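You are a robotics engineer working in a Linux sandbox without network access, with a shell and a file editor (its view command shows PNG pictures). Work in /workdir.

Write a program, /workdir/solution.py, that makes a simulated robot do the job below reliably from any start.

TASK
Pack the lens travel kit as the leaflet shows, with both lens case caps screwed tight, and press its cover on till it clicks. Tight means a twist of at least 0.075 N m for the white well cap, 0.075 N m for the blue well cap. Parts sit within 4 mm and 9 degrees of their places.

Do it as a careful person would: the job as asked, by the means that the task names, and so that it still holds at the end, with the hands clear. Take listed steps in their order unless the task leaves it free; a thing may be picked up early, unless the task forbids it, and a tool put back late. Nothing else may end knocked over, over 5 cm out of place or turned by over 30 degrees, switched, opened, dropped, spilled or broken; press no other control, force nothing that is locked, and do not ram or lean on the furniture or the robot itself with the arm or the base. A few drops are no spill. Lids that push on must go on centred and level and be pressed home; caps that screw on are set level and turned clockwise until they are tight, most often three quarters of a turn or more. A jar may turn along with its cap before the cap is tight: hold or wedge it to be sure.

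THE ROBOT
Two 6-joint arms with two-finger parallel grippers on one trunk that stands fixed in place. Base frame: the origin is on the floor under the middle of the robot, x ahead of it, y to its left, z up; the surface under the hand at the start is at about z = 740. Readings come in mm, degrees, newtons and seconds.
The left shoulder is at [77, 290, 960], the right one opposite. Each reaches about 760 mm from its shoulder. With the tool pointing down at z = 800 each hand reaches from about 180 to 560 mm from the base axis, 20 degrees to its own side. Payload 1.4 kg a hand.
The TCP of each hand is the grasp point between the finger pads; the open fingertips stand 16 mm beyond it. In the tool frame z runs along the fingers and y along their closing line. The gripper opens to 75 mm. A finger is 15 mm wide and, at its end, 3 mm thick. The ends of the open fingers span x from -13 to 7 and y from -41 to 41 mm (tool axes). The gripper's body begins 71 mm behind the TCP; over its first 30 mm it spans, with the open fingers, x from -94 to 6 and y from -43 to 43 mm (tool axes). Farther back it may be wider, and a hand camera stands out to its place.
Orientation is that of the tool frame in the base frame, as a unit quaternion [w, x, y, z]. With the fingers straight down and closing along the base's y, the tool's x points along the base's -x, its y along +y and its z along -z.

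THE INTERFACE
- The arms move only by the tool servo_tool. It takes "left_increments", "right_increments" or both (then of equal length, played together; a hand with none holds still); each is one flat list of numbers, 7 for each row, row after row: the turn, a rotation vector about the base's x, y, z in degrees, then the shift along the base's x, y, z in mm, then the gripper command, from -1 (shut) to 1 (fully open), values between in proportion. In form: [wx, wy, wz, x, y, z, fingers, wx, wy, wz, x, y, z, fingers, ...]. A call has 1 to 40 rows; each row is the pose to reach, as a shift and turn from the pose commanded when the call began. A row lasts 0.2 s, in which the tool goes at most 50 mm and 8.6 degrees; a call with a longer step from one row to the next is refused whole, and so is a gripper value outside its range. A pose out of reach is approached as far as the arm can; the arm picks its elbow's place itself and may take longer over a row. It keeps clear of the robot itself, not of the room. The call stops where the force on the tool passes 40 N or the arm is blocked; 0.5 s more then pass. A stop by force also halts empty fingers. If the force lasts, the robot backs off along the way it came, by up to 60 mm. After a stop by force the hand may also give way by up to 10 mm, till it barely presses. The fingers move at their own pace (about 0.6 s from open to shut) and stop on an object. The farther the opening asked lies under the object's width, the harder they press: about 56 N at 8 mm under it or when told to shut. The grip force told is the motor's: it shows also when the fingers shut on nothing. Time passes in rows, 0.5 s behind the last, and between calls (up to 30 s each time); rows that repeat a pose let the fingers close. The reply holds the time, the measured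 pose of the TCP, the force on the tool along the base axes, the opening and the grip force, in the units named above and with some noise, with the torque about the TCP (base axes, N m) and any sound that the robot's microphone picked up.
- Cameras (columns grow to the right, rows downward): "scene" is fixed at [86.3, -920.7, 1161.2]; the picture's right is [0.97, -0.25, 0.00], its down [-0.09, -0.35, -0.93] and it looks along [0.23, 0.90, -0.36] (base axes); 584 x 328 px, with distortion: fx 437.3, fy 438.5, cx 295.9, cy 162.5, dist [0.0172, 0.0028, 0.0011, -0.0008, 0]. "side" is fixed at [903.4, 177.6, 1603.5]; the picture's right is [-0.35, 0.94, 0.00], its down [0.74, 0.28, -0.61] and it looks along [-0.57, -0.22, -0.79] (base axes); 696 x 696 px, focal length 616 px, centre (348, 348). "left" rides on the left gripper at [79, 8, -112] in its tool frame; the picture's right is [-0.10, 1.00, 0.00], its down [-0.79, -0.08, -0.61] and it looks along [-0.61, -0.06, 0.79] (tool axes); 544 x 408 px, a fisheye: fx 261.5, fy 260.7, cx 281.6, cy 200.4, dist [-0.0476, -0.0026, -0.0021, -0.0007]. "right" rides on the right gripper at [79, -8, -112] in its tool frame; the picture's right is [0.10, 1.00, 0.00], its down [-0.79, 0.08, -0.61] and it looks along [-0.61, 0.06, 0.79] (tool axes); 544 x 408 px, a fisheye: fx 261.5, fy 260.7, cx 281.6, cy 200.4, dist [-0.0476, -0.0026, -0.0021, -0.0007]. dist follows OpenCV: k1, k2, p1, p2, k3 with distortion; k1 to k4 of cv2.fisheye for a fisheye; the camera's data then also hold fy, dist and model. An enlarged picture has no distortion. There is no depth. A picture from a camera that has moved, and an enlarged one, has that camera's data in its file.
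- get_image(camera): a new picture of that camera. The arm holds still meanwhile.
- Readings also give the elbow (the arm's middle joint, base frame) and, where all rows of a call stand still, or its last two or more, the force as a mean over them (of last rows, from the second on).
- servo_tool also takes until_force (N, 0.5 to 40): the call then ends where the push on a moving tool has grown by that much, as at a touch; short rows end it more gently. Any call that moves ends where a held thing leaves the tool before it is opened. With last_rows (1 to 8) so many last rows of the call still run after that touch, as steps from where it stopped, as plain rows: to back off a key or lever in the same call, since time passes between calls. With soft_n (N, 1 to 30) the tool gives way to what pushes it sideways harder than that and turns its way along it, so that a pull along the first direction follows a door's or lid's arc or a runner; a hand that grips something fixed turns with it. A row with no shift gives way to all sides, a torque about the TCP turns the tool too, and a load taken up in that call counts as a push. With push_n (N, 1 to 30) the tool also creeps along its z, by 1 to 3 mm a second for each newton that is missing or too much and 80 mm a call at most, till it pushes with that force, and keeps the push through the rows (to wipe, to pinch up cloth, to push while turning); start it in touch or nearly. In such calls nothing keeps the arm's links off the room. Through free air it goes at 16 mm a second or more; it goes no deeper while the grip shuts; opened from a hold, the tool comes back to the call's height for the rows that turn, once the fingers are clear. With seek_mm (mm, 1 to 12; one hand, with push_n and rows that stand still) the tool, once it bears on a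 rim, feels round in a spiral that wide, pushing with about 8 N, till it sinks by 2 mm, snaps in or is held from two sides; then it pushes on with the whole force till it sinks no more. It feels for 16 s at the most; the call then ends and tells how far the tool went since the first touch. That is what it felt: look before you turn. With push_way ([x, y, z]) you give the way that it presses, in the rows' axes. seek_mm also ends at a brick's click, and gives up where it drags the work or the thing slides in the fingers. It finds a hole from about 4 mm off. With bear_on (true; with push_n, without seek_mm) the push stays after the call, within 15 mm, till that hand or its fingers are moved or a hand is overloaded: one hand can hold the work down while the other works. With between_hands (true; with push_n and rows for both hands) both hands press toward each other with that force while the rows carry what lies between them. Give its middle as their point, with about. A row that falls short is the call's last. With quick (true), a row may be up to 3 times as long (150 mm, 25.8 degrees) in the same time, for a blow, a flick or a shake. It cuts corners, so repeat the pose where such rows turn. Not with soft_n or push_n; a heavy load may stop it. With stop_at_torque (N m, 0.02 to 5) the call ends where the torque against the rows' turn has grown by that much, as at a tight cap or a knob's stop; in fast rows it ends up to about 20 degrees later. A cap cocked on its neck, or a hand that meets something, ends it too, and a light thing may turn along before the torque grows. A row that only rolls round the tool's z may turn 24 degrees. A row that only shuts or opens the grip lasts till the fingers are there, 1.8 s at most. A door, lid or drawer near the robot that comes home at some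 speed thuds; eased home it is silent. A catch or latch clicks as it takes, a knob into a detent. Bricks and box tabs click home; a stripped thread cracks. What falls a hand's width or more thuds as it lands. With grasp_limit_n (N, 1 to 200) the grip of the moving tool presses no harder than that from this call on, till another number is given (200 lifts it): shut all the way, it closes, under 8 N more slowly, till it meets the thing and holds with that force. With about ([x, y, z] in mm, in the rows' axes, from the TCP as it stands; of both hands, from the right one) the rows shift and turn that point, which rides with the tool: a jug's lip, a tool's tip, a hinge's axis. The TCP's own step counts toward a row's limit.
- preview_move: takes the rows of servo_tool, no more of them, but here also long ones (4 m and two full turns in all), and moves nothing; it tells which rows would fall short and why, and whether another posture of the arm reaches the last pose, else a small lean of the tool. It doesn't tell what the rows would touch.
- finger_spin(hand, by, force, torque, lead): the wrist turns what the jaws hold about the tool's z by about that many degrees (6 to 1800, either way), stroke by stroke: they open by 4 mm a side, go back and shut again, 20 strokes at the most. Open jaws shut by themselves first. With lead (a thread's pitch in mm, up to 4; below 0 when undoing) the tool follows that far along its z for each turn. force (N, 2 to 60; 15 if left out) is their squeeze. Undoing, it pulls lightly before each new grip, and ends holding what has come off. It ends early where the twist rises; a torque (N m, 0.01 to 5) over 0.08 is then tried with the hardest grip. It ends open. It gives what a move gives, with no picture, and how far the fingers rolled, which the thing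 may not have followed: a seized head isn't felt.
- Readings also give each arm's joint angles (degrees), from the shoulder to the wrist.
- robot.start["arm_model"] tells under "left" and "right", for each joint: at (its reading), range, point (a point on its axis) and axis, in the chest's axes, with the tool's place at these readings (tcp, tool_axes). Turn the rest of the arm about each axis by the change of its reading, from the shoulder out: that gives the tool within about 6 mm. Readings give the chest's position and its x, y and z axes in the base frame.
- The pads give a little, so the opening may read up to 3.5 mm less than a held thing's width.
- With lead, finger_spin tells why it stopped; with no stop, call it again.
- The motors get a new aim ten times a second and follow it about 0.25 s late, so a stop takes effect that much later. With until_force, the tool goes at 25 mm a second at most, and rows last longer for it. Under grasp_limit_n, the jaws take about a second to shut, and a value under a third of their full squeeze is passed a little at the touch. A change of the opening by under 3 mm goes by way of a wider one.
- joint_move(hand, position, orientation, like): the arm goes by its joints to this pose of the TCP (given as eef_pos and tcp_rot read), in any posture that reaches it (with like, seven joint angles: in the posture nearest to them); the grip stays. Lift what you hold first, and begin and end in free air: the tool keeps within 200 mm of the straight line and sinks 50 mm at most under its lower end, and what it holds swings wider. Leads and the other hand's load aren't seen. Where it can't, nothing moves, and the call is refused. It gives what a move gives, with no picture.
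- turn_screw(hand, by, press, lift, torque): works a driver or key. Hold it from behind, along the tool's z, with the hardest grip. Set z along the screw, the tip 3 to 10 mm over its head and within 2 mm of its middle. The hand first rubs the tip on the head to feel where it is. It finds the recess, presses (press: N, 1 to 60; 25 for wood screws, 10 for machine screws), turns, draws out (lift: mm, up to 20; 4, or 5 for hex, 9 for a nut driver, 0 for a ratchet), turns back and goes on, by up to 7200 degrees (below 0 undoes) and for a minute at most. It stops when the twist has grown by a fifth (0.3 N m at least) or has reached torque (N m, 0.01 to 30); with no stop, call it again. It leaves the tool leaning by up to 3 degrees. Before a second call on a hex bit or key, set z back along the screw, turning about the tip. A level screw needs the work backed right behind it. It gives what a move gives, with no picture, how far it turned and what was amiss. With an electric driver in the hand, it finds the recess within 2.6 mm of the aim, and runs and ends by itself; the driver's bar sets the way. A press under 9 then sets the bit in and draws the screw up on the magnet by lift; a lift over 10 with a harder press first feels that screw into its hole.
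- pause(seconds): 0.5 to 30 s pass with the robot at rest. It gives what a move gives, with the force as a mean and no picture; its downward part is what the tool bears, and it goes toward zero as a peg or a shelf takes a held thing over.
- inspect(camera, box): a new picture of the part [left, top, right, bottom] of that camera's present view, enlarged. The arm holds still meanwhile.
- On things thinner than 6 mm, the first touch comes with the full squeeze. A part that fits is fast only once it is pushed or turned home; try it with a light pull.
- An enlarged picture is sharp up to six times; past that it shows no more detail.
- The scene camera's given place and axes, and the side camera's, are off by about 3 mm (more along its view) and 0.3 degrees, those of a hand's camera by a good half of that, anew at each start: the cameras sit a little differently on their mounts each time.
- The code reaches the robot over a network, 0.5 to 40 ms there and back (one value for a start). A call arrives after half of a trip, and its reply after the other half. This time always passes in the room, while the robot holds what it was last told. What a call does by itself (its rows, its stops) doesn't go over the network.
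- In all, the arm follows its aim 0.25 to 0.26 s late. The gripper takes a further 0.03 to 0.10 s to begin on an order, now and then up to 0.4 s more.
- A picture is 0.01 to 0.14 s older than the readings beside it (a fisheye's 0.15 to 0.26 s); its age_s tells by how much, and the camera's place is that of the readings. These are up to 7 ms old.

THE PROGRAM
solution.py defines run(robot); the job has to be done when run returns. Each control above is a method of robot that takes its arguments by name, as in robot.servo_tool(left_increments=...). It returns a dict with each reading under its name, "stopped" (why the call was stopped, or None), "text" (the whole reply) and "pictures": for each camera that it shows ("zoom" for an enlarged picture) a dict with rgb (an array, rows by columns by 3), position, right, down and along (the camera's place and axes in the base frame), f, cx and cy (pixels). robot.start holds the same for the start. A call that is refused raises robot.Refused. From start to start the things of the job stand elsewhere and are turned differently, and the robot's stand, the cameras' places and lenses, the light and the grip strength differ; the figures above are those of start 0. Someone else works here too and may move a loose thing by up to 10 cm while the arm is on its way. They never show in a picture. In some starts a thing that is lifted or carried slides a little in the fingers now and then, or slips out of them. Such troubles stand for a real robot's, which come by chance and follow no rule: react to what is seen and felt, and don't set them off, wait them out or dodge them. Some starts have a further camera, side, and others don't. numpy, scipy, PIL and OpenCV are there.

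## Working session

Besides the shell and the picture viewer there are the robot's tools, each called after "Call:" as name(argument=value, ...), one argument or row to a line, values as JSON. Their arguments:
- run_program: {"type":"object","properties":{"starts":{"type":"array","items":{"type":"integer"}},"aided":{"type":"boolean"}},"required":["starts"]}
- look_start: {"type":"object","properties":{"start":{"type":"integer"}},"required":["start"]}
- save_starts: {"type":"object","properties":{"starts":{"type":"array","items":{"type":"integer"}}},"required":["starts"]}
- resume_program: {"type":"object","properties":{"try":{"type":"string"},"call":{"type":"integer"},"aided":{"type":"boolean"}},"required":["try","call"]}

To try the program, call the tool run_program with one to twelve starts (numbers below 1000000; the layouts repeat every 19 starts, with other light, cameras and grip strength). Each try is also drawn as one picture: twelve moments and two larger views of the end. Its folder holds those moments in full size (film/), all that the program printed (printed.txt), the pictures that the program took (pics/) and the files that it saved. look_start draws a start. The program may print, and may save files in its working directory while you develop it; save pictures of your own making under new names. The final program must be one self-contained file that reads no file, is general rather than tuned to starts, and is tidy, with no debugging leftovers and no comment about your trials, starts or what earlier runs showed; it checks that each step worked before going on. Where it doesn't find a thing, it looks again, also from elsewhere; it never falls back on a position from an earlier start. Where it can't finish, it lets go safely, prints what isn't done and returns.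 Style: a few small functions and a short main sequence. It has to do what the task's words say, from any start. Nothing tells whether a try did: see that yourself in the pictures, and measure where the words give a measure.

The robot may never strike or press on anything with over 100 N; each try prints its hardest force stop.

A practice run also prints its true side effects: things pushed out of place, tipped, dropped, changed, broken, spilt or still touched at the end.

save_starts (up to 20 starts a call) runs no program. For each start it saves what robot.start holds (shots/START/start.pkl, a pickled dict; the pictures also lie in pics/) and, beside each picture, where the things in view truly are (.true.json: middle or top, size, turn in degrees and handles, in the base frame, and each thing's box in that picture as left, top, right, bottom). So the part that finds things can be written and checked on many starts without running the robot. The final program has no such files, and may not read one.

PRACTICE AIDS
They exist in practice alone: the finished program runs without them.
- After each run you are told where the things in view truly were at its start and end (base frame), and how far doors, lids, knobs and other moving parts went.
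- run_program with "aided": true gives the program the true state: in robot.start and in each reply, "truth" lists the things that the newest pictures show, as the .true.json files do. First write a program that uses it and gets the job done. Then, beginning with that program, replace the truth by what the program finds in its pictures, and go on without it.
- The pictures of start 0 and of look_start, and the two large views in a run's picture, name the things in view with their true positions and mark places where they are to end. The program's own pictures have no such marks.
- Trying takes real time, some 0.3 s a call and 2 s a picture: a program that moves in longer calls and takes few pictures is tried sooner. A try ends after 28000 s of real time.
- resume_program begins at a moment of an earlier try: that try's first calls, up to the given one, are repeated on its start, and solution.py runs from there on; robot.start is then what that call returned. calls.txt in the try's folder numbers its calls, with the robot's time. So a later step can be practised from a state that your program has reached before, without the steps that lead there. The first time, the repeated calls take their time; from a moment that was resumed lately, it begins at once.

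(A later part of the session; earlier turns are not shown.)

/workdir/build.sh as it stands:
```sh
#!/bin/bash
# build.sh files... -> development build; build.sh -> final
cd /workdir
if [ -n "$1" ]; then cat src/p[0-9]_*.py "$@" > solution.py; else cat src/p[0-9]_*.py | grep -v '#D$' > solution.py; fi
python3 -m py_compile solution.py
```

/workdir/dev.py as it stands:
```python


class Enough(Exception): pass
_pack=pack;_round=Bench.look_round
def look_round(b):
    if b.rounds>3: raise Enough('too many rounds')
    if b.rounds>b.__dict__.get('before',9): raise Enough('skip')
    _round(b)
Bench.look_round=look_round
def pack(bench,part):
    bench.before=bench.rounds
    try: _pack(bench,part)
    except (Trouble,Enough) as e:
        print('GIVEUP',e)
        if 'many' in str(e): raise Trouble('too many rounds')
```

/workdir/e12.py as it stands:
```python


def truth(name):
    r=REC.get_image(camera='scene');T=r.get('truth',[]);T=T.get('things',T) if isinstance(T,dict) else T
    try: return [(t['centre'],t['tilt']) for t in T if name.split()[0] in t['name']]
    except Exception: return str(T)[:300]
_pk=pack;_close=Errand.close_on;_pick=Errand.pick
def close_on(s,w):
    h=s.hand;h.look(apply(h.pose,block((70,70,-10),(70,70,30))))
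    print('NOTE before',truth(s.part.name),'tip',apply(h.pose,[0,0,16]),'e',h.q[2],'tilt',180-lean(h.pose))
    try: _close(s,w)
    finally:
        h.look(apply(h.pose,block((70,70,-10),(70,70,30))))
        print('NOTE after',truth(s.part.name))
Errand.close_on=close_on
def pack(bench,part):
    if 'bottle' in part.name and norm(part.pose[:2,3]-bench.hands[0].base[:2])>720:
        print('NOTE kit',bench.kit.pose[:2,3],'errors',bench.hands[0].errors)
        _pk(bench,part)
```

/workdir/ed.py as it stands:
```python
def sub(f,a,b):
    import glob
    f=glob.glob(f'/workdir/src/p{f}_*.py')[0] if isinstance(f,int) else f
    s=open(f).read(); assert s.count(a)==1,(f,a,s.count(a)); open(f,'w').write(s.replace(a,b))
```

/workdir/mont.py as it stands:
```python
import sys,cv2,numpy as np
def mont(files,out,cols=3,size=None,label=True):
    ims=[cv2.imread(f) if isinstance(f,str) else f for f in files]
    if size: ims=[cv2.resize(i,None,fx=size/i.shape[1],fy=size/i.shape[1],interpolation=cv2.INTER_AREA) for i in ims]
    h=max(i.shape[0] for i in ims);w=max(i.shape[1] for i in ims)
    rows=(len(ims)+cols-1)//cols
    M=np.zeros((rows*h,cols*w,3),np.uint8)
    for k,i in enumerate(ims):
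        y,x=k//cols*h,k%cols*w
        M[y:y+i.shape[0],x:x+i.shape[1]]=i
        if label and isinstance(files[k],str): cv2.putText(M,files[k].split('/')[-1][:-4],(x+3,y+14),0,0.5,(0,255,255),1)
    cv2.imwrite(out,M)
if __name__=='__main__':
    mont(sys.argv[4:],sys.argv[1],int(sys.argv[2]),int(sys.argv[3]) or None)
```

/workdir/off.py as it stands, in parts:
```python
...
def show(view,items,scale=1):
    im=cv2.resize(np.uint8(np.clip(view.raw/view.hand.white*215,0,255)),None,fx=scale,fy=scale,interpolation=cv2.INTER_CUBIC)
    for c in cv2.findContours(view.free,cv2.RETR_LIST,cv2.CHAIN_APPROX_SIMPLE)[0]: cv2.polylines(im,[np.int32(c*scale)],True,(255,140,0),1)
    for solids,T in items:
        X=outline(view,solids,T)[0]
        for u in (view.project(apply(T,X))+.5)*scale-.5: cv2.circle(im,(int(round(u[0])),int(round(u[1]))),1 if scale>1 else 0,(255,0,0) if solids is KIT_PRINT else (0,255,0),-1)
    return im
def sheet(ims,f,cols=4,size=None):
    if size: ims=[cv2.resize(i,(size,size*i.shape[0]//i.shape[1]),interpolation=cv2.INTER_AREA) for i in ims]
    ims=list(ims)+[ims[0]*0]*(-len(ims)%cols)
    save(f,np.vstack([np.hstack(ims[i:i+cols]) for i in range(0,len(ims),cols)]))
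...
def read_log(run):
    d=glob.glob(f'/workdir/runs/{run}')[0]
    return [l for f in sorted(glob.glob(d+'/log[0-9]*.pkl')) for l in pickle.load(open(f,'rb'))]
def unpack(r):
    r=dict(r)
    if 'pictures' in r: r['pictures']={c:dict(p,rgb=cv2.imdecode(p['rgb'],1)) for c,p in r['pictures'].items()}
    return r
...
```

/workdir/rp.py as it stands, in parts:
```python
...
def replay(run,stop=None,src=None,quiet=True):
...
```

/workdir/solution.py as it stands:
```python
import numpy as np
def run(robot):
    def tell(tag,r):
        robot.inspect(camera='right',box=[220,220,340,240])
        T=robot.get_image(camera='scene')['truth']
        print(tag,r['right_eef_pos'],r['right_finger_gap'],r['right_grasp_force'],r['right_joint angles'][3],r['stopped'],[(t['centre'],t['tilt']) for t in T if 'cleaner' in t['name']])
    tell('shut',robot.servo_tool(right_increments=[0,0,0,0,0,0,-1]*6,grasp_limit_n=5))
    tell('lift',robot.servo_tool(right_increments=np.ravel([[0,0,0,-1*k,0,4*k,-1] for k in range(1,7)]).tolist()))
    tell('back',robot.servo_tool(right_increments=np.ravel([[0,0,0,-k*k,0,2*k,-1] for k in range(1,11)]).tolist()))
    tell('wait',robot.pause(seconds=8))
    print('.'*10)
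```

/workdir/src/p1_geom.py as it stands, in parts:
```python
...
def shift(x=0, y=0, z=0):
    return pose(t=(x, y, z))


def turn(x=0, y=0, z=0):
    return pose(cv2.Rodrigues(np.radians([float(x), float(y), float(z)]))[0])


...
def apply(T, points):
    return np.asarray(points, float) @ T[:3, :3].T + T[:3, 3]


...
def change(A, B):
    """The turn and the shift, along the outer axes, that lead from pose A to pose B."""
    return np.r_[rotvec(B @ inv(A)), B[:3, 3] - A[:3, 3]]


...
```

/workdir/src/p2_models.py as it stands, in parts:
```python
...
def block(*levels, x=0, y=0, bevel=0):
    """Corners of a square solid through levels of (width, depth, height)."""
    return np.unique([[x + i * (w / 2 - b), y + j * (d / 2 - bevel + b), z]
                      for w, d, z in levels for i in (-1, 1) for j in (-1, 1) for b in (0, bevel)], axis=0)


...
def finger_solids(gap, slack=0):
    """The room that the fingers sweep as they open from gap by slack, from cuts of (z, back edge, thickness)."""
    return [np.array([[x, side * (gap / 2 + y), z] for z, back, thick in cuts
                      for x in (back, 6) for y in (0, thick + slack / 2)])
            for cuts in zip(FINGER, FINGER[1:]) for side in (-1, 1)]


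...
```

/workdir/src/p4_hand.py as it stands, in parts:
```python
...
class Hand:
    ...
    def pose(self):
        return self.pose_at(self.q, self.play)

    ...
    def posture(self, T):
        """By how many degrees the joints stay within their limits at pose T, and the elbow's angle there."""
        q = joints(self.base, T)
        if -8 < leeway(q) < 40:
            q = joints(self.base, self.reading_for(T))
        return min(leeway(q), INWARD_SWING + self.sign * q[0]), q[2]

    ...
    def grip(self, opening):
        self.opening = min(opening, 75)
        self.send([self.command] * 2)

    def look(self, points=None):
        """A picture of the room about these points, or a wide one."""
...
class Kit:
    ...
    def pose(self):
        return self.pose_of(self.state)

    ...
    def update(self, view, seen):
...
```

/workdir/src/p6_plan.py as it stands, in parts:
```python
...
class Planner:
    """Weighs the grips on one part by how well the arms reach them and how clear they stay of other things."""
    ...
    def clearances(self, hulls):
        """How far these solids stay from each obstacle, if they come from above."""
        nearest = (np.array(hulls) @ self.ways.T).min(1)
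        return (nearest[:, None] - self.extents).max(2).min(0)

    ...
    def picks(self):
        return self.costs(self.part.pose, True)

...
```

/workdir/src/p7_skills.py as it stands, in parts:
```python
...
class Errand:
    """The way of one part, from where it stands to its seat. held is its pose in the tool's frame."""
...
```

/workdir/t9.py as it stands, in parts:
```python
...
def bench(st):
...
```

Call:
resume_program(
  try="027_start29",
  call=96,
  aided=true,
)

```text
start 29: the program ran to its end; ended at 187 s after 12 calls; force stops 0; side effects: kit tweezers is still touched; picture: runs/028_start29/film.png
truly, at the start (base frame, mm): travel kit base middle [540.0, 28.0, 752.0], turned -97.0 degrees; blue lens blister middle [459.0, 388.0, 769.0], turned -91.0 degrees; purple lens blister middle [458.0, 344.0, 769.0], turned -91.0 degrees; purple lens blister middle [458.0, 300.0, 769.0], turned -91.0 degrees; blue lens blister middle [457.0, 212.0, 769.0], turned -91.0 degrees; purple lens blister middle [407.0, 389.0, 769.0], turned -91.0 degrees; blue lens blister middle [406.0, 345.0, 769.0], turned -91.0 degrees; blue lens blister middle [405.0, 257.0, 769.0], turned -91.0 degrees; purple lens blister middle [405.0, 213.0, 769.0], turned -91.0 degrees; sealed solution bottle middle [388.0, -327.0, 779.0], turned -70.0 degrees; sealed saline bottle middle [400.0, -460.0, 775.0], turned 124.0 degrees; sealed cleaner bottle middle [810.0, -287.0, 775.0], turned 73.0 degrees; sealed drops bottle middle [470.0, -353.0, 774.0], turned 83.0 degrees; tweezers tube middle [565.0, -283.0, 779.0], turned -90.0 degrees; lens wand middle [565.0, -348.0, 774.0], turned -90.0 degrees; pocket mirror middle [565.0, -203.0, 778.0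], turned -90.0 degrees
truly, at the end (base frame, mm): travel kit base middle [540.0, 28.0, 752.0], turned -97.0 degrees; blue lens blister middle [459.0, 388.0, 769.0], turned -91.0 degrees; purple lens blister middle [458.0, 344.0, 769.0], turned -91.0 degrees; purple lens blister middle [458.0, 300.0, 769.0], turned -91.0 degrees; blue lens blister middle [457.0, 212.0, 769.0], turned -91.0 degrees; purple lens blister middle [407.0, 389.0, 769.0], turned -91.0 degrees; blue lens blister middle [406.0, 345.0, 769.0], turned -91.0 degrees; blue lens blister middle [405.0, 257.0, 769.0], turned -91.0 degrees; purple lens blister middle [405.0, 213.0, 769.0], turned -91.0 degrees; sealed solution bottle middle [386.0, -326.0, 779.0], turned -70.0 degrees; sealed saline bottle middle [400.0, -460.0, 775.0], turned 124.0 degrees; sealed cleaner bottle middle [811.0, -288.0, 775.0], turned 73.0 degrees; sealed drops bottle middle [468.0, -352.0, 774.0], turned 83.0 degrees; tweezers tube middle [559.0, -280.0, 779.0], turned -96.0 degrees; lens wand middle [563.0, -347.0, 774.0], turned -90.0 degrees; pocket mirror middle [561.0, -202.0, 778.0], turned -90.0 degrees
shut [807.0, -291.2, 801.6] 0.0 30.1 26.6 None [([811.0, -288.0, 775.0], 0)]
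lift [798.3, -290.9, 811.8] 0.0 29.9 38.4 None [([811.0, -288.0, 775.0], 0)]
back [700.5, -291.7, 841.2] 0.0 29.8 90.1 None [([811.0, -288.0, 775.0], 0)]
wait [700.3, -291.5, 840.6] 0.0 29.7 90.2 None [([811.0, -288.0, 775.0], 0)]
..........
```

```bash
cd /workdir && ls runs/028_start29/pics | head; python3 mont.py tmp/s.png 2 500 $(ls runs/028_start29/pics/*zoom*.png | head -2); ps aux | grep t9 | head -2
```

```text
116_scene.json
116_scene.png
118_zoom.json
118_zoom.png
119_scene.json
119_scene.png
121_zoom.json
121_zoom.png
122_scene.json
122_scene.png
agent     8414  0.0  0.0   4320  2668 ?        S    22:47   0:00 grep t9
```

View /workdir/tmp/s.png

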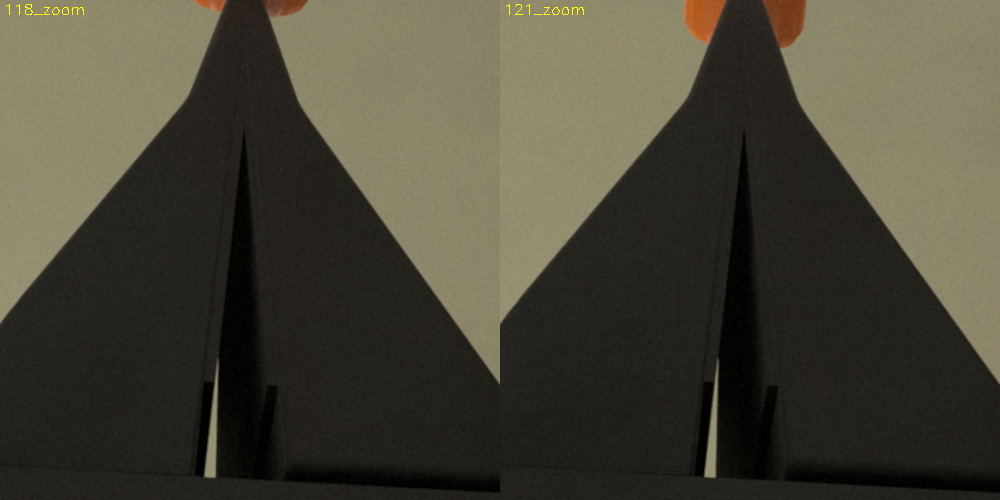

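```bash
cd /workdir && cat tmp/t9.txt; cat off.py rp.py; cat src/p3_vision.py
```

```text
0; t45
2; t39
3; t42
4; wipes c10 r w12 t55 z53 e46/99 ; t42
5; t100
6; wand c1149403362964981 l w12 t65 z35 e36/142 ; t78
7; t48
8; t47
9; blue bli c14 l w28 t30 z43 e141/43 ; wipes c53 r w33 t60 z52 e14/131 HOP [ 451. -303.]; cleaner  c12 r w19 t60 z64 e48/117 ; t94
10; solution c9 r w19 t55 z65 e122/52 ; cleaner  c106 r w19 t75 z72 e27/88 HOP [ 645. -330.]; t62
11; t42
13; lens cas c14 r w26 t25 z26 e62/14 HOP [ 467. -403.]; blue bli c17 r w7 t45 z44 e55/39 ; cover c15 l w15 t35 z92 e36/63 ; t41
14; blue bli c17 l w28 t5 z43 e138/137 ; t38
15; purple b c14 l w28 t5 z43 e142/76 ; t38
16; t38
17; saline b c58 r w19 t71 z71 e29/74 HOP [ 638. -321.]; t49
18; t44
# offline helpers
from dv import *
import time,sys,os
for _f in sorted(glob.glob('/workdir/src/p[0-9]_*.py')): exec(compile(open(_f).read(),_f,'exec'))
class Fake:
    def __init__(s,start): s.start=start
    def inspect(s,**k): return {'pictures':{'zoom':s.pic}}
def survey_views(st):
    L=pickle.load(open(f'/workdir/runs/009_start{st}/log.pkl','rb'))
    rb=Fake(pickle.load(open(f'/workdir/shots/{st}/start.pkl','rb')))
    H={s:Hand(rb,s) for s in('left','right')}; W=[];Z=[]
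    for s,r,p,k in L:
        H[s].note(r); rb.pic=p; W.append(H[s].look())
        if k: rb.pic=k; Z.append(H[s].look())
    return list(H.values()),W,Z
def show(view,items,scale=1):
    im=cv2.resize(np.uint8(np.clip(view.raw/view.hand.white*215,0,255)),None,fx=scale,fy=scale,interpolation=cv2.INTER_CUBIC)
    for c in cv2.findContours(view.free,cv2.RETR_LIST,cv2.CHAIN_APPROX_SIMPLE)[0]: cv2.polylines(im,[np.int32(c*scale)],True,(255,140,0),1)
    for solids,T in items:
        X=outline(view,solids,T)[0]
        for u in (view.project(apply(T,X))+.5)*scale-.5: cv2.circle(im,(int(round(u[0])),int(round(u[1]))),1 if scale>1 else 0,(255,0,0) if solids is KIT_PRINT else (0,255,0),-1)
    return im
def sheet(ims,f,cols=4,size=None):
    if size: ims=[cv2.resize(i,(size,size*i.shape[0]//i.shape[1]),interpolation=cv2.INTER_AREA) for i in ims]
    ims=list(ims)+[ims[0]*0]*(-len(ims)%cols)
    save(f,np.vstack([np.hstack(ims[i:i+cols]) for i in range(0,len(ims),cols)]))
class _H: pass
def shot_view(s):
    h=_H();h.q=None;h.play=0;h.gap=s['gap'];h.white=s['white'];h.mount=inv(s['tool'])@s['pose'];h.pose_at=lambda *a:s['tool'];h.side=s['side']
    return View(h,dict(rgb=s['raw'],f=s['f'],cx=s['centre'][0]+.5,cy=s['centre'][1]+.5))
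def tri(V,U):
    A=np.zeros((3,3));b=np.zeros(3)
    for v,u in zip(V,U):
        if u is None: continue
        d=unit(v.rays(np.array(u,float)));P=np.eye(3)-np.outer(d,d);A+=P;b+=P@v.pose[:3,3]
    return np.linalg.solve(A,b)
def plan_view(v,T,w,h,s):
    x,y=np.meshgrid((np.arange(int(w*s))+.5)/s-w/2,h/2-(np.arange(int(h*s))+.5)/s)
    return np.uint8(np.clip(sample(v.raw,v.project(apply(T,np.dstack([x,y,0*x]))))/v.hand.white*215,0,255))
def scatter(x,y,r,size=400,ry=None,txt=''):
    ry=ry or r;im=np.full((size,size,3),255,np.uint8)
    for t in np.linspace(0,size-1,9).astype(int): im[t]=225;im[:,t]=225
    im[size//2]=150;im[:,size//2]=150
    for a,b in zip(x,y): cv2.circle(im,(int((a/r+1)*size/2),int((1-b/ry)*size/2)),2,(200,0,0),-1)
    cv2.putText(im,'%s +-%g,%g'%(txt,r,ry),(4,14),0,.5,(0,0,0));return im
def read_pose(r, side):
    w, x, y, z = r[side + '_tcp_rot']
    return pose(Rotation.from_quat([x, y, z, w]).as_matrix(), r[side + '_eef_pos'])
def read_log(run):
    d=glob.glob(f'/workdir/runs/{run}')[0]
    return [l for f in sorted(glob.glob(d+'/log[0-9]*.pkl')) for l in pickle.load(open(f,'rb'))]
def unpack(r):
    r=dict(r)
    if 'pictures' in r: r['pictures']={c:dict(p,rgb=cv2.imdecode(p['rgb'],1)) for c,p in r['pictures'].items()}
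    return r
class Done(BaseException): pass
class Replay:
    Refused=type('Refused',(Exception,),{})
    def __init__(s,run,stop=None,lenient=False): s.L=read_log(run); s.start=unpack(s.L[0][2]); s.n=0; s.stop=stop or len(s.L)-1; s.lenient=lenient
    def __getattr__(s,name):
        def call(**k):
            if s.n>=s.stop: raise Done()
            s.n+=1
            if s.L[s.n][0]!=name: print('DIVERGED at',s.n,name,s.L[s.n][0]); raise Done()
            r=unpack(s.L[s.n][2])
            if s.lenient: r['text']=''
            return r
        return call
# rp.py run a b [exp] : replays the run's own solution.py and draws the fits made between calls a and b
from off import *
import io,contextlib
time.sleep=lambda s:None
def replay(run,stop=None,src=None,quiet=True):
    d=glob.glob(f'/workdir/runs/{run}')[0];s=open(src or d+'/solution.py').read().split('import pickle, traceback')[0]
    G={};exec(compile(s,'sol','exec'),G);R=Replay(run,stop);F=[];f0=G['fit'];G['REC']=R
    def fit2(views,solids,guess,spread,reach=5,**k):
        r=f0(views,solids,guess,spread,reach,**k)
        import copy;F.append((R.n,[copy.copy(v) for v in views],solids,guess,spread,reach,r));return r
    s0=G['search'];cf=d+'/search.pkl';C=pickle.load(open(cf,'rb')) if os.path.exists(cf) else {}
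    def search2(views,part,*a):
        k=(R.n,part.name)
        if k not in C: G['fit']=f0;C[k]=[tuple(x) for x in s0(views,part,*a)];G['fit']=fit2;pickle.dump(C,open(cf,'wb'))
        return [G['Find'](*x) for x in C[k]]
    G['fit']=fit2;G['search']=search2
    try:
        with contextlib.redirect_stdout(io.StringIO() if quiet else sys.stdout): G['run'](R)
    except (Done,Exception) as e: print('end:',repr(e))
    return G,F
def draw(F,scale=1):
    ims=[]
    for n,V,solids,guess,spread,reach,r in F:
        for v in V:
            im=show(v,[(solids,r.pose)],scale);cv2.putText(im,'%d %s %.2f'%(n,v.hand.side[0],r.support),(4,24),0,.9,(255,255,0),2);ims.append(im)
    return ims
if __name__=='__main__':
    ns=list(map(int,sys.argv[2].split(',')));G,F=replay(sys.argv[1],max(ns))
    F=[f for f in F if any(a<=f[0]<=b for a,b in zip(ns[::2],ns[1::2])) and (f[2] is G['KIT_PRINT'])==('kit' in sys.argv)]
    sheet(draw(F),'tmp/s.png',5,380)
# ---------------------------------------------------------------- seeing

class View:
    """An undistorted picture from a hand's camera, with the arm's readings at that time."""

    def __init__(self, hand, picture):
        self.hand, self.q, self.play, self.gap = hand, hand.q, hand.play, hand.gap
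        self.raw, self.f = picture['rgb'], picture['f']
        self.centre = np.array([picture['cx'], picture['cy']]) - 0.5
        self.refresh()

    def refresh(self):
        """Takes over the hand's newest calibration and white balance."""
        self.tool = self.hand.pose_at(self.q, self.play)
        self.pose = self.tool @ self.hand.camera
        self.rgb = cv2.GaussianBlur(np.float32(self.raw / self.hand.white), (0, 0), 0.8)
        self.hide([])

    def project(self, points):
        c = apply(inv(self.pose), points)
        return np.float32(np.clip(c[..., :2] / np.maximum(c[..., 2:], 1), -9, 9) * self.f + self.centre)

    def rays(self, pixels):
        flat = (pixels - self.centre) / self.f
        return flat @ self.pose[:3, :2].T + self.pose[:3, 2]

    def draw(self, image, points, value):
        cv2.fillConvexPoly(image, np.int32(cv2.convexHull(self.project(points)) * 8), value, shift=3)

    def hide(self, solids):
        """Marks where the fingers and these solids may be in the way."""
        self.free = np.ones(self.rgb.shape[:2], np.uint8)
        for points in [apply(self.tool, s) for s in finger_solids(self.gap)] + solids:
            if apply(inv(self.pose), points)[:, 2].min() > 5:
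                self.draw(self.free, points, 0)
        self.free = cv2.erode(self.free, None, iterations=1 + int(self.f / 150), borderValue=0)


def sample(image, pixels, mode=cv2.INTER_LINEAR):
    flat = np.float32(pixels).reshape(len(pixels), -1, 2)
    values = cv2.remap(image, flat, None, mode, borderMode=cv2.BORDER_REPLICATE)
    return values.reshape(pixels.shape[:-1] + image.shape[2:])


def likeness(rgb, paint):
    """How well colours match a paint, from 0 to 1, and how much of its hue they hold."""
    hue, saturation, value = cv2.split(cv2.cvtColor(rgb, cv2.COLOR_RGB2HSV))
    off = abs((hue - HUES[paint] + 180) % 360 - 180)
    chroma = saturation * value
    return ramp(off, 22, 11) * ramp(saturation, 0.17, 0.33) * ramp(chroma, 0.02, 0.05), chroma * ramp(off, 50, 0)


def outline(view, solids, T):
    """Points of the thing at pose T where one paint visibly ends, their normals in the picture, and that paint."""
    labels = np.zeros(view.free.shape, np.uint8)
    points, normals, owners = [], [], []
    for corners, paint in solids:
        view.draw(labels, apply(T, corners), PAINTS.index(paint))
        pixels = view.project(apply(T, corners))
        hull = cv2.convexHull(pixels, returnPoints=False)[:, 0]
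        loop = np.r_[hull, hull[0]]
        sides = np.diff(pixels[loop], axis=0)
        run = np.r_[0, np.cumsum(norm(sides) + 1e-6)]
        count = int(np.clip(run[-1] / 3, 8, 120))
        along = (np.arange(count) + 0.5) * run[-1] / count
        points.append(np.array([np.interp(along, run, c) for c in corners[loop].T]).T)
        normals.append(unit(sides[np.searchsorted(run, along) - 1, ::-1]) * [1, -1])
        owners.append(np.full(count, PAINTS.index(paint)))
    points, normals, owners = map(np.concatenate, (points, normals, owners))
    pixels = view.project(apply(T, points))
    inner, outer = (sample(labels, pixels + d * normals, cv2.INTER_NEAREST) for d in (-1.2, 2))
    keep = (inner == owners) & (outer != inner) & (owners * sample(view.free, pixels, cv2.INTER_NEAREST) > 0)
    normals[outer > inner] *= -1
    return points[keep], normals[keep], np.maximum(inner, outer)[keep]


def edge_strength(view, pixels, normals, step, paint):
    """How strongly the paint ends at these pixels, going along the normals."""
    def colour(d):
        return sample(view.rgb, pixels + d * normals)
    if paint not in HUES:
        rise = colour(step).min(-1) - colour(-step).min(-1)
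        return {'dark': rise, 'white': -rise, 'clear': abs(rise)}[paint]
    drop = likeness(colour(-step), paint)[1] - likeness(colour(step), paint)[1]
    return drop * likeness(colour(-step - 1.5), paint)[0] * (1 - likeness(colour(step + 3), paint)[0])


def trace(view, solids, T, reach):
    """Finds the edges within reach of the outline. Each gives a plane through the camera that its point lies on.

    Returns rows of: the point, the plane's normal and offset, a pixel's size there, and whether there is an edge.
    """
    points, normals, paints = outline(view, solids, T)
    rows = [np.zeros((0, 9))]
    for paint in set(paints):
        X, n = points[paints == paint], normals[paints == paint]
        pixels = view.project(apply(T, X))
        size = np.maximum(apply(inv(view.pose) @ T, X)[:, 2], 30) / view.f
        half = np.maximum(reach / size, 2.5)[:, None, None]
        line = np.linspace(-1, 1, 25)
        strength = edge_strength(view, pixels[:, None] + half * line[:, None] * n[:, None], n[:, None],
                                 np.maximum(half / 12, 0.9), PAINTS[paint])
        best = np.clip((strength * (1 - 0.4 * line ** 2)).argmax(1), 1, 23)
        a, b, c = (strength[np.arange(len(X)), best + k] for k in (-1, 0, 1))
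        peak = line[best] + np.clip((c - a) / np.maximum(4 * b - 2 * a - 2 * c, 1e-9), -1, 1) / 12
        edge = pixels + (peak * half.ravel())[:, None] * n
        plane = unit(np.cross(view.rays(edge), view.rays(edge + n[:, ::-1] * [1, -1])))
        found = b > max(0.012, (0.12 if PAINTS[paint] in HUES else 0.25) * np.percentile(b, 80))
        rows.append(np.c_[X, plane, plane @ view.pose[:3, 3], size, found])
    return np.vstack(rows)


Fit = collections.namedtuple('Fit', 'pose support count covariance')


def fit(views, solids, guess, spread, reach=5):
    """Moves a thing from its guessed pose till its outline lies on the pictures' edges.

    spread tells how well the guess is known: the turns about the thing's own axes, then the shifts along them.
    """
    T, bias, axes = guess, 0, block_diag(guess[:3, :3], guess[:3, :3], 1)
    prior = axes / np.r_[spread, 0.25] ** 2 @ axes.T
    for span in np.geomspace(reach, 0.7, 7):
        rows = np.vstack([trace(view, solids, T, span) for view in views])
        X, plane, offset, size = np.split(rows[rows[:, 8] > 0, :8], [3, 6, 7], axis=1)
        if len(X) < 12:
            return Fit(guess, 0, 0, np.eye(6) * 1e4)
        noise = np.hypot(0.3 * size[:, 0], 0.06)
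        for _ in range(4):
            P = apply(T, X)
            miss = offset[:, 0] - bias - (P * plane).sum(1)
            scale = noise * max(1, 2 * np.median(abs(miss) / noise))
            weight = min(1, 30 * len(views) / len(X)) / (scale + miss ** 2 / scale / 2) ** 2
            J = np.c_[np.radians(np.cross(P - T[:3, 3], plane)), plane, np.ones(len(X))]
            H = J.T * weight @ J + prior
            step = np.linalg.solve(H, J.T @ (weight * miss) + prior @ np.r_[change(T, guess), -bias])
            T, bias = changed(T, step[:6]), bias + step[6]
    count = int((abs(miss) < 3 * noise + 0.2).sum())
    return Fit(T, count / len(rows), count, np.linalg.inv(H)[:6, :6])


def match_kit(view, guess, reach, yaws, scales=(1,)):
    """The best match, and its score, of the kit's print within reach of the guess."""
    def grid(margin):
        x, y = np.meshgrid(np.arange(-101 - margin, 102 + margin, 2), np.arange(-71 - margin, 72 + margin, 2))
        return np.dstack([x, y, 0 * x])

    def detail(image):
        return cv2.GaussianBlur(image, (0, 0), 1.2) - cv2.GaussianBlur(image, (0, 0), 5)

    pattern = np.ones((72, 102), np.float32)
    for corners, _ in KIT_PRINT:
        cv2.fillConvexPoly(pattern, cv2.convexHull(np.int32((corners[:, :2] + [101, 71]) * 4)), 0, shift=3)
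    pattern, grey, field, matches = detail(pattern), view.rgb.min(-1), grid(reach), []
    for yaw, scale in itertools.product(yaws, scales):
        T = shift(*(scale - 1) * (guess - view.pose)[:3, 3]) @ guess @ turn(z=yaw)
        scores = cv2.matchTemplate(detail(sample(grey, view.project(apply(T, field)))), pattern, cv2.TM_CCOEFF_NORMED)
        _, score, _, (i, j) = cv2.minMaxLoc(scores)
        matches.append(Find(score, T @ shift(2 * i - reach, 2 * j - reach)))
    return surest(matches)


def paint_share(view, part, T):
    """The share of the part's painted faces, at pose T, that show that paint. A white cap has to show its letter."""
    if part.paint == 'white':
        letter, rim = (sample(view.rgb, view.project(apply(T, lathe(*((r, 11) for r in radii)))))
                       for radii in ((1, 2.5, 4, 5.5), (10.5, 12.5)))
        white = np.median(rim.max(1))
        return ramp(letter.max(1).min() / white, 0.93, 0.8) * ramp(np.mean(rim.min(1) > 0.75 * white), 0.7, 1)
    mask = np.zeros_like(view.free)
    for corners, paint in part.showing:
        view.draw(mask, apply(T, corners), int(paint == part.paint))
    colours = view.rgb[cv2.erode(mask, None) & view.free > 0]
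    return likeness(colours[None], part.paint)[0].mean() if len(colours) else 0


def ground_share(views, part, T):
    """The share of the ground about a part at pose T that is grey, or dark where it has to be a rack."""
    ring = apply(T, lathe((part.size[0] / 2 + 10, 12 * part.racked)))
    colours = np.vstack([sample(view.rgb, view.project(ring)) for view in views])
    light = colours.max(1)
    return np.mean((np.ptp(colours, axis=1) < 0.04 + 0.12 * light) & (light < (0.55 if part.racked else 9)))


def paint_spots(views, paint, height, middle, reach):
    """The places at this height, within reach of middle, where the pictures agree on a small patch of a paint."""
    x, y = np.meshgrid(*(np.arange(m - r, m + r, 2.5) for m, r in zip(middle, reach)))
    field, votes, voters = np.dstack([x, y, 0 * x + height]), 0, 0.3
    for view in views:
        pixels = view.project(field)
        if paint in HUES:
            seen = sample(likeness(view.rgb, paint)[0], pixels)
            patch = cv2.GaussianBlur(seen, (0, 0), 2) - cv2.GaussianBlur(seen, (0, 0), 12)
        else:
            seen = cv2.medianBlur(sample(np.log(view.rgb.min(-1) + 0.02), pixels), 5)
            patch = cv2.morphologyEx(seen, cv2.MORPH_TOPHAT, np.ones((17, 17)))
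            patch = cv2.GaussianBlur(ramp(patch, 0.05, 0.25), (0, 0), 3)
            patch -= cv2.GaussianBlur(patch, (0, 0), 8)
        weight = sample(view.free, pixels, cv2.INTER_NEAREST) * ramp(norm(field - view.pose[:3, 3]), 650, 300)
        votes, voters = votes + weight * patch, voters + weight
    score = votes / voters
    peaks = (score == cv2.dilate(score, np.ones((11, 11)))) & (score > 0.07)
    return field[peaks][np.argsort(-score[peaks])]


def views_of(views, point, count=4):
    """The nearest of the pictures that show this point."""
    showing = [view for view in views if sample(view.free, view.project([point]), cv2.INTER_NEAREST)[0]]
    return sorted(showing, key=lambda view: norm(view.pose[:3, 3] - point))[:count]


Find = collections.namedtuple('Find', 'score pose')


def surest(finds):
    return max(finds, key=lambda find: find.score)


def stand(views, part, guess, reach=6):
    """Fits a part that rests on the table, a tray or a rack near the guess."""
    seen = fit(views, part.showing, guess, [0.3, 0.3, 0.01 if part.turns is ROUND else 15, reach, reach, 2], reach)
    return Find(seen.support, seen.pose)


def rate(views, part, T):
    """How well each picture by itself bears out the part's outline, paint and ground at about pose T."""
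    fits = [fit([view], part.showing, T, [0.3, 0.3, 1, 1, 1, 0.5], 3) for view in views]
    support = sum(seen.count for seen in fits) / (10 + sum(seen.count / max(seen.support, 0.1) for seen in fits))
    paint = ramp(np.mean([paint_share(view, part, T) for view in views]), 0.05, 0.25 if part.racked else 0.55)
    return Find(support * paint * ramp(ground_share(views, part, T), 0.15, 0.4), T)


def search(views, part, middle=(515, -30), reach=(350, 600)):
    """All the places where these pictures show such a part, the surest first."""
    level = TRAY + 2 if part.racked else (TABLE + TRAY) / 2
    yaws = (-90,) if part.turns is ROUND or part.racked else range(0, 360 // len(part.turns), 20)
    length, width, _ = np.ptp([corners for corners, paint in part.solids if paint == part.paint][0], axis=0)
    slides = [x for x in range(-21, 22, 7) if abs(x) < (length - width) / 2 + 2]
    finds = []
    for spot in paint_spots(views, part.paint, level + part.core[2], middle, reach)[:14]:
        near = views_of(views, spot)
        guesses = [shift(*spot) @ turn(z=yaw) @ shift(*[x, 0, 0] - part.core) for yaw in yaws for x in slides]
        guesses.sort(key=lambda T: -sum(trace(view, part.showing, T, 4)[:, 8].sum() for view in near))
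        best = surest(stand(near, part, T) for T in guesses[:4])
        if best.score > 0.2:
            finds.append(rate(near, part, stand(near, part, best.pose).pose))
    return sorted(finds, key=lambda find: -find.score)
```

```bash
cd /workdir && cat > q.py <<'E'
from rp import *
np.set_printoptions(precision=1,suppress=True,linewidth=200)
ims=[]
for run,N,name in (('027_start29',95,'cleaner'),('027_start36',None,'saline')):
    if N is None: N=[i for i,l in enumerate(read_log(run)) if l[0]=='get_image'][0]-1
    LOC={}
    class Stop(Done):
        def __init__(s):
            f=sys._getframe()
            while f:
                if f.f_code.co_filename=='sol': LOC.update(f.f_locals)
                f=f.f_back
    import off;off.Done=Stop
    G,F=replay(run,N);b=LOC['bench'];h=b.hands[0];part=LOC['part'];T=LOC['T']
    v=G['View'](h,unpack(read_log(run)[N][2])['pictures']['zoom'])
    s=fit([v],part.solids,T,[.3,.3,.01,8,8,8],8)
    print(run,'mount err',change(np.eye(4),h.mount_error),'sup',s.support,'shift',change(T,s.pose),'tip-bottle',apply(h.pose,[0,0,16])-s.pose[:3,3],'cam low',apply(h.pose,GRIPPER[2])[:,2].min()-T[2,3])
    ims.append(show(v,[(part.solids,s.pose),([(x,'dark') for x in finger_solids(h.gap)],h.pose)],1))
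sheet(ims,'tmp/s.png',2,640)
E
python3 q.py
```

```text
end: Stop()
027_start29 mount err [-0.   0.   0.   0.3  2.1  0.8] sup 0.6024590163934426 shift [ 0.   0.  -0.   5.   1.1  1.5] tip-bottle [-6.9 -1.6 66.3] cam low 0.5146772357512646
end: Stop()
027_start36 mount err [ 0.   0.  -0.  -2.6 -0.6  1.9] sup 0.48132780082987553 shift [-0.  -0.1  0.   4.8  0.  -0.1] tip-bottle [-4.2  0.1 69.2] cam low 11.639862364027636
```

View /workdir/tmp/s.png

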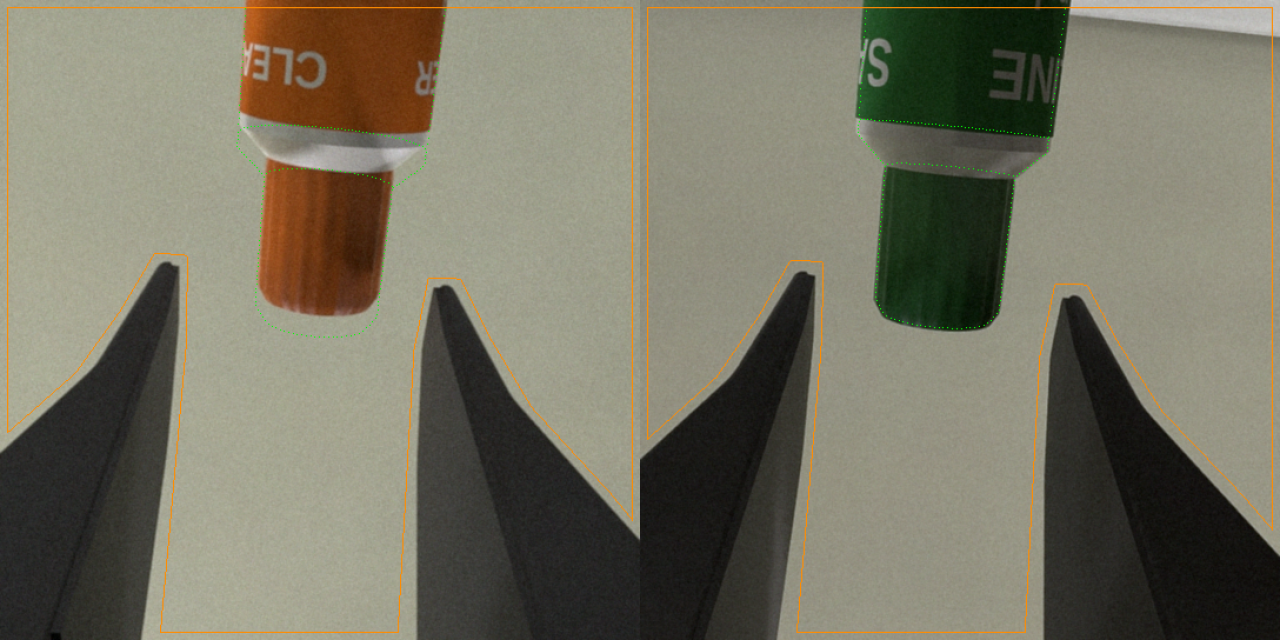

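```bash
cd /workdir && python3 - <<'E'
from ed import sub
sub(2,"""GRIPPER = [block((100, 86, -54), (100, 86, -101), x=-44), block((60, 60, -101), (60, 60, -240), x=-44),
           block((30, 44, -106), (30, 44, -136), x=87), block((100, 24, -110), (100, 24, -128), x=35)]
""",'''def gripper_solids(sign):
    """The gripper's body, the wrist, the camera and its bracket."""
    return [block((100, 86, -54), (100, 86, -101), x=-44), block((60, 60, -101), (60, 60, -240), x=-44),
            block((30, 28, -106), (30, 28, -136), x=87, y=8 * sign), block((100, 24, -110), (100, 24, -128), x=35)]
''')
sub(2,"""# the place along the part, how far the fingertips reach past that place, and how far the closing jaws turn the part.
Hold = collections.namedtuple('Hold', 'tips width bearings risk x bite skew', defaults=(ROUND, 0, 0, 6, 0))""",
"""# the place along the part, how far the fingertips reach past that place, and how far the closing jaws turn the part:
# about the upright, and about the tool's z.
Hold = collections.namedtuple('Hold', 'tips width bearings risk x bite skew roll', defaults=(ROUND, 0, 0, 6, 0, 0))""")
sub(2,'''    """The higher and shallower holds are for bottles that stand at the end of the arm's reach."""
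    return [Hold(height - below, width, risk=risk, bite=bite)
            for below, bite, risk in ((19, 6, 0), (11, 3, 5), (9, 0, 12), (7.5, -2.5, 25))]
''','''    """All but the first are for the end of the arm's reach, where the camera comes close to the table."""
    return [Hold(height - 19, width), Hold(height - 11, width, risk=5, bite=3),
            *(Hold(height - 14, width + 8, risk=risk, bite=bite, roll=roll)
              for bite, risk in ((4, 25), (1, 60)) for roll in (-35, 35))]
''')
sub(4,"        self.base = np.array([60.0, 300 * self.sign, 960])\n","        self.base, self.body = np.array([60.0, 300 * self.sign, 960]), gripper_solids(self.sign)\n")
sub(6,"finger_solids(width, slack) + GRIPPER","finger_solids(width, slack) + hand.body")
sub(7,"finger_solids(hand.gap) + GRIPPER","finger_solids(hand.gap) + hand.body")
sub(6,"TILTS = (*range(-30, 70, 5), 68, 71, 73, 75)","TILTS = (*range(-30, 70, 5), *range(68, 79, 2))")
sub(6,"turn(z=hold.skew) @ tool, hold.width)","turn(z=hold.skew) @ tool @ turn(z=hold.roll), hold.width)")
E
cat > q.py <<'E'
from t9 import *
np.set_printoptions(precision=0,suppress=True,linewidth=200)
for st,name in ((10,'cleaner'),(17,'saline')):
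    b=bench(st);p=[p for p in b.parts if name in p.name][0]
    for o in b.parts:
        if o is p: break
        if o.racked: o.pose=None
    p.holds=[Hold(59,19.5,bite=bi) for bi in (0,3)]+[Hold(56,27.5,bite=bi,roll=r) for r in (-35,35,-42,42,-48,48) for bi in (1,4,7)]
    P=Planner(b,p);C=P.picks();print(st,p.pose[:3,3])
    for i,h in enumerate(p.holds):
        c=C[:,i];ix=np.unravel_index(c.argmin(),c.shape);g=P.grip((ix[0],i,*ix[1:]));T=p.pose@g.reach
        print(h.roll,h.bite,'c %.0f tilt %d az %d e %.1f/%.1f clear %.1f'%(c.min(),TILTS[ix[1]],ROUND[ix[2]],g.hand.posture(T)[1],g.hand.posture(shift(z=25)@T)[1],P.clearances(apply(T,finger_solids(g.width,11)+g.hand.body)).min()))
E
python3 q.py
```

```text
10 [ 818. -283.  739.]
0 0 c 276 tilt 76 az 90 e 23.4/28.0 clear -7.7
0 3 c 1861 tilt 78 az 90 e 22.5/28.2 clear -12.6
-35 1 c 29 tilt 74 az 105 e 21.5/27.1 clear 0.7
-35 4 c 75 tilt 76 az 105 e 20.3/27.4 clear -3.9
-35 7 c inf tilt -30 az 0 e 13.8/13.8 clear 51.3
35 1 c 102 tilt 76 az 90 e 27.2/31.5 clear -5.0
35 4 c 653 tilt 78 az 90 e 25.4/30.9 clear -9.9
35 7 c inf tilt -30 az 0 e 13.8/13.8 clear 51.2
-42 1 c 13 tilt 76 az 105 e 30.7/34.5 clear 3.1
-42 4 c 17 tilt 76 az 105 e 24.8/30.2 clear 3.8
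-42 7 c 34 tilt 78 az 105 e 21.8/29.2 clear -0.6
42 1 c 21 tilt 74 az 90 e 21.9/27.6 clear 5.3
42 4 c 40 tilt 76 az 90 e 19.8/27.5 clear 0.5
42 7 c inf tilt -30 az 0 e 13.8/13.8 clear 50.5
-48 1 c 8 tilt 76 az 105 e 32.4/36.0 clear 10.8
-48 4 c 10 tilt 78 az 105 e 30.6/35.2 clear 7.0
-48 7 c 14 tilt 78 az 105 e 24.6/31.0 clear 7.6
48 1 c 12 tilt 76 az 90 e 29.3/33.6 clear 4.5
48 4 c 23 tilt 76 az 90 e 22.1/28.9 clear 1.7
48 7 c inf tilt -30 az 0 e 13.8/13.8 clear 49.9
17 [ 826. -244.  740.]
0 0 c 21 tilt 72 az 90 e 31.7/33.0 clear 0.4
0 3 c 42 tilt 72 az 90 e 26.8/28.6 clear -2.3
-35 1 c 7 tilt 74 az 105 e 37.2/39.2 clear 7.7
-35 4 c 8 tilt 74 az 105 e 33.9/36.2 clear 8.4
-35 7 c 9 tilt 76 az 105 e 33.6/36.4 clear 5.0
35 1 c 13 tilt 70 az 75 e 29.0/30.7 clear 4.3
35 4 c 22 tilt 72 az 75 e 30.1/32.3 clear 0.6
35 7 c 32 tilt 72 az 75 e 24.9/27.9 clear 0.0
-42 1 c 6 tilt 76 az 105 e 41.5/43.7 clear 7.8
-42 4 c 7 tilt 76 az 105 e 38.7/41.2 clear 6.1
-42 7 c 8 tilt 78 az 105 e 37.8/40.8 clear 5.2
42 1 c 9 tilt 70 az 75 e 32.2/33.9 clear 8.2
42 4 c 13 tilt 72 az 75 e 33.0/35.1 clear 1.9
42 7 c 23 tilt 72 az 75 e 28.8/31.4 clear -0.5
-48 1 c 7 tilt 78 az 105 e 44.2/46.8 clear 4.9
-48 4 c 8 tilt 78 az 105 e 41.8/44.5 clear 3.2
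-48 7 c 12 tilt 78 az 105 e 39.0/42.0 clear 1.5
48 1 c 7 tilt 70 az 75 e 34.6/36.3 clear 7.9
48 4 c 10 tilt 74 az 90 e 32.9/35.7 clear 4.1
48 7 c 12 tilt 74 az 90 e 28.4/32.0 clear 4.8
```

```bash
cd /workdir && python3 - <<'E'
from ed import sub
sub(2,"""Hold(height - 14, width + 8, risk=risk, bite=bite, roll=roll)
              for bite, risk in ((4, 25), (1, 60)) for roll in (-35, 35))]""","""Hold(height - 15, width + 10, risk=risk, bite=bite, roll=roll)
              for bite, risk in ((5, 25), (2, 60)) for roll in (-42, 42))]""")
sub(6,"""        room, _ = hand.posture(T)
        above, elbow = hand.posture(shift(z=lift) @ T) if room > 0 else (0, 0)
""","""        room, elbow = hand.posture(T)
        above, elbow = np.minimum(hand.posture(shift(z=lift) @ T), (room, elbow)) if room > 0 else (0, 0)
""")
E
cat >> e12.py <<'E'
_sd=Errand.set_down
def set_down(s,T):
    h=s.hand;h.look(apply(h.pose,block((120,120,-10),(120,120,30))));print('NOTE lifted',truth(s.part.name),h.gap)
    h.fly(T@inv(s.held));h.look(apply(h.pose,block((120,120,-10),(120,120,30))));print('NOTE flown',truth(s.part.name),h.gap)
    _sd(s,T);print('NOTE down',truth(s.part.name));raise Enough('done')
Errand.set_down=set_down
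E
sed -i 's/^        _pk(bench,part)/        part.holds=part.holds[:1]+part.holds[2:];_pk(bench,part)/' e12.py; ./build.sh dev.py e12.py rec.py; grep -n GRIPPER src/*
```

```text
(no output)
```

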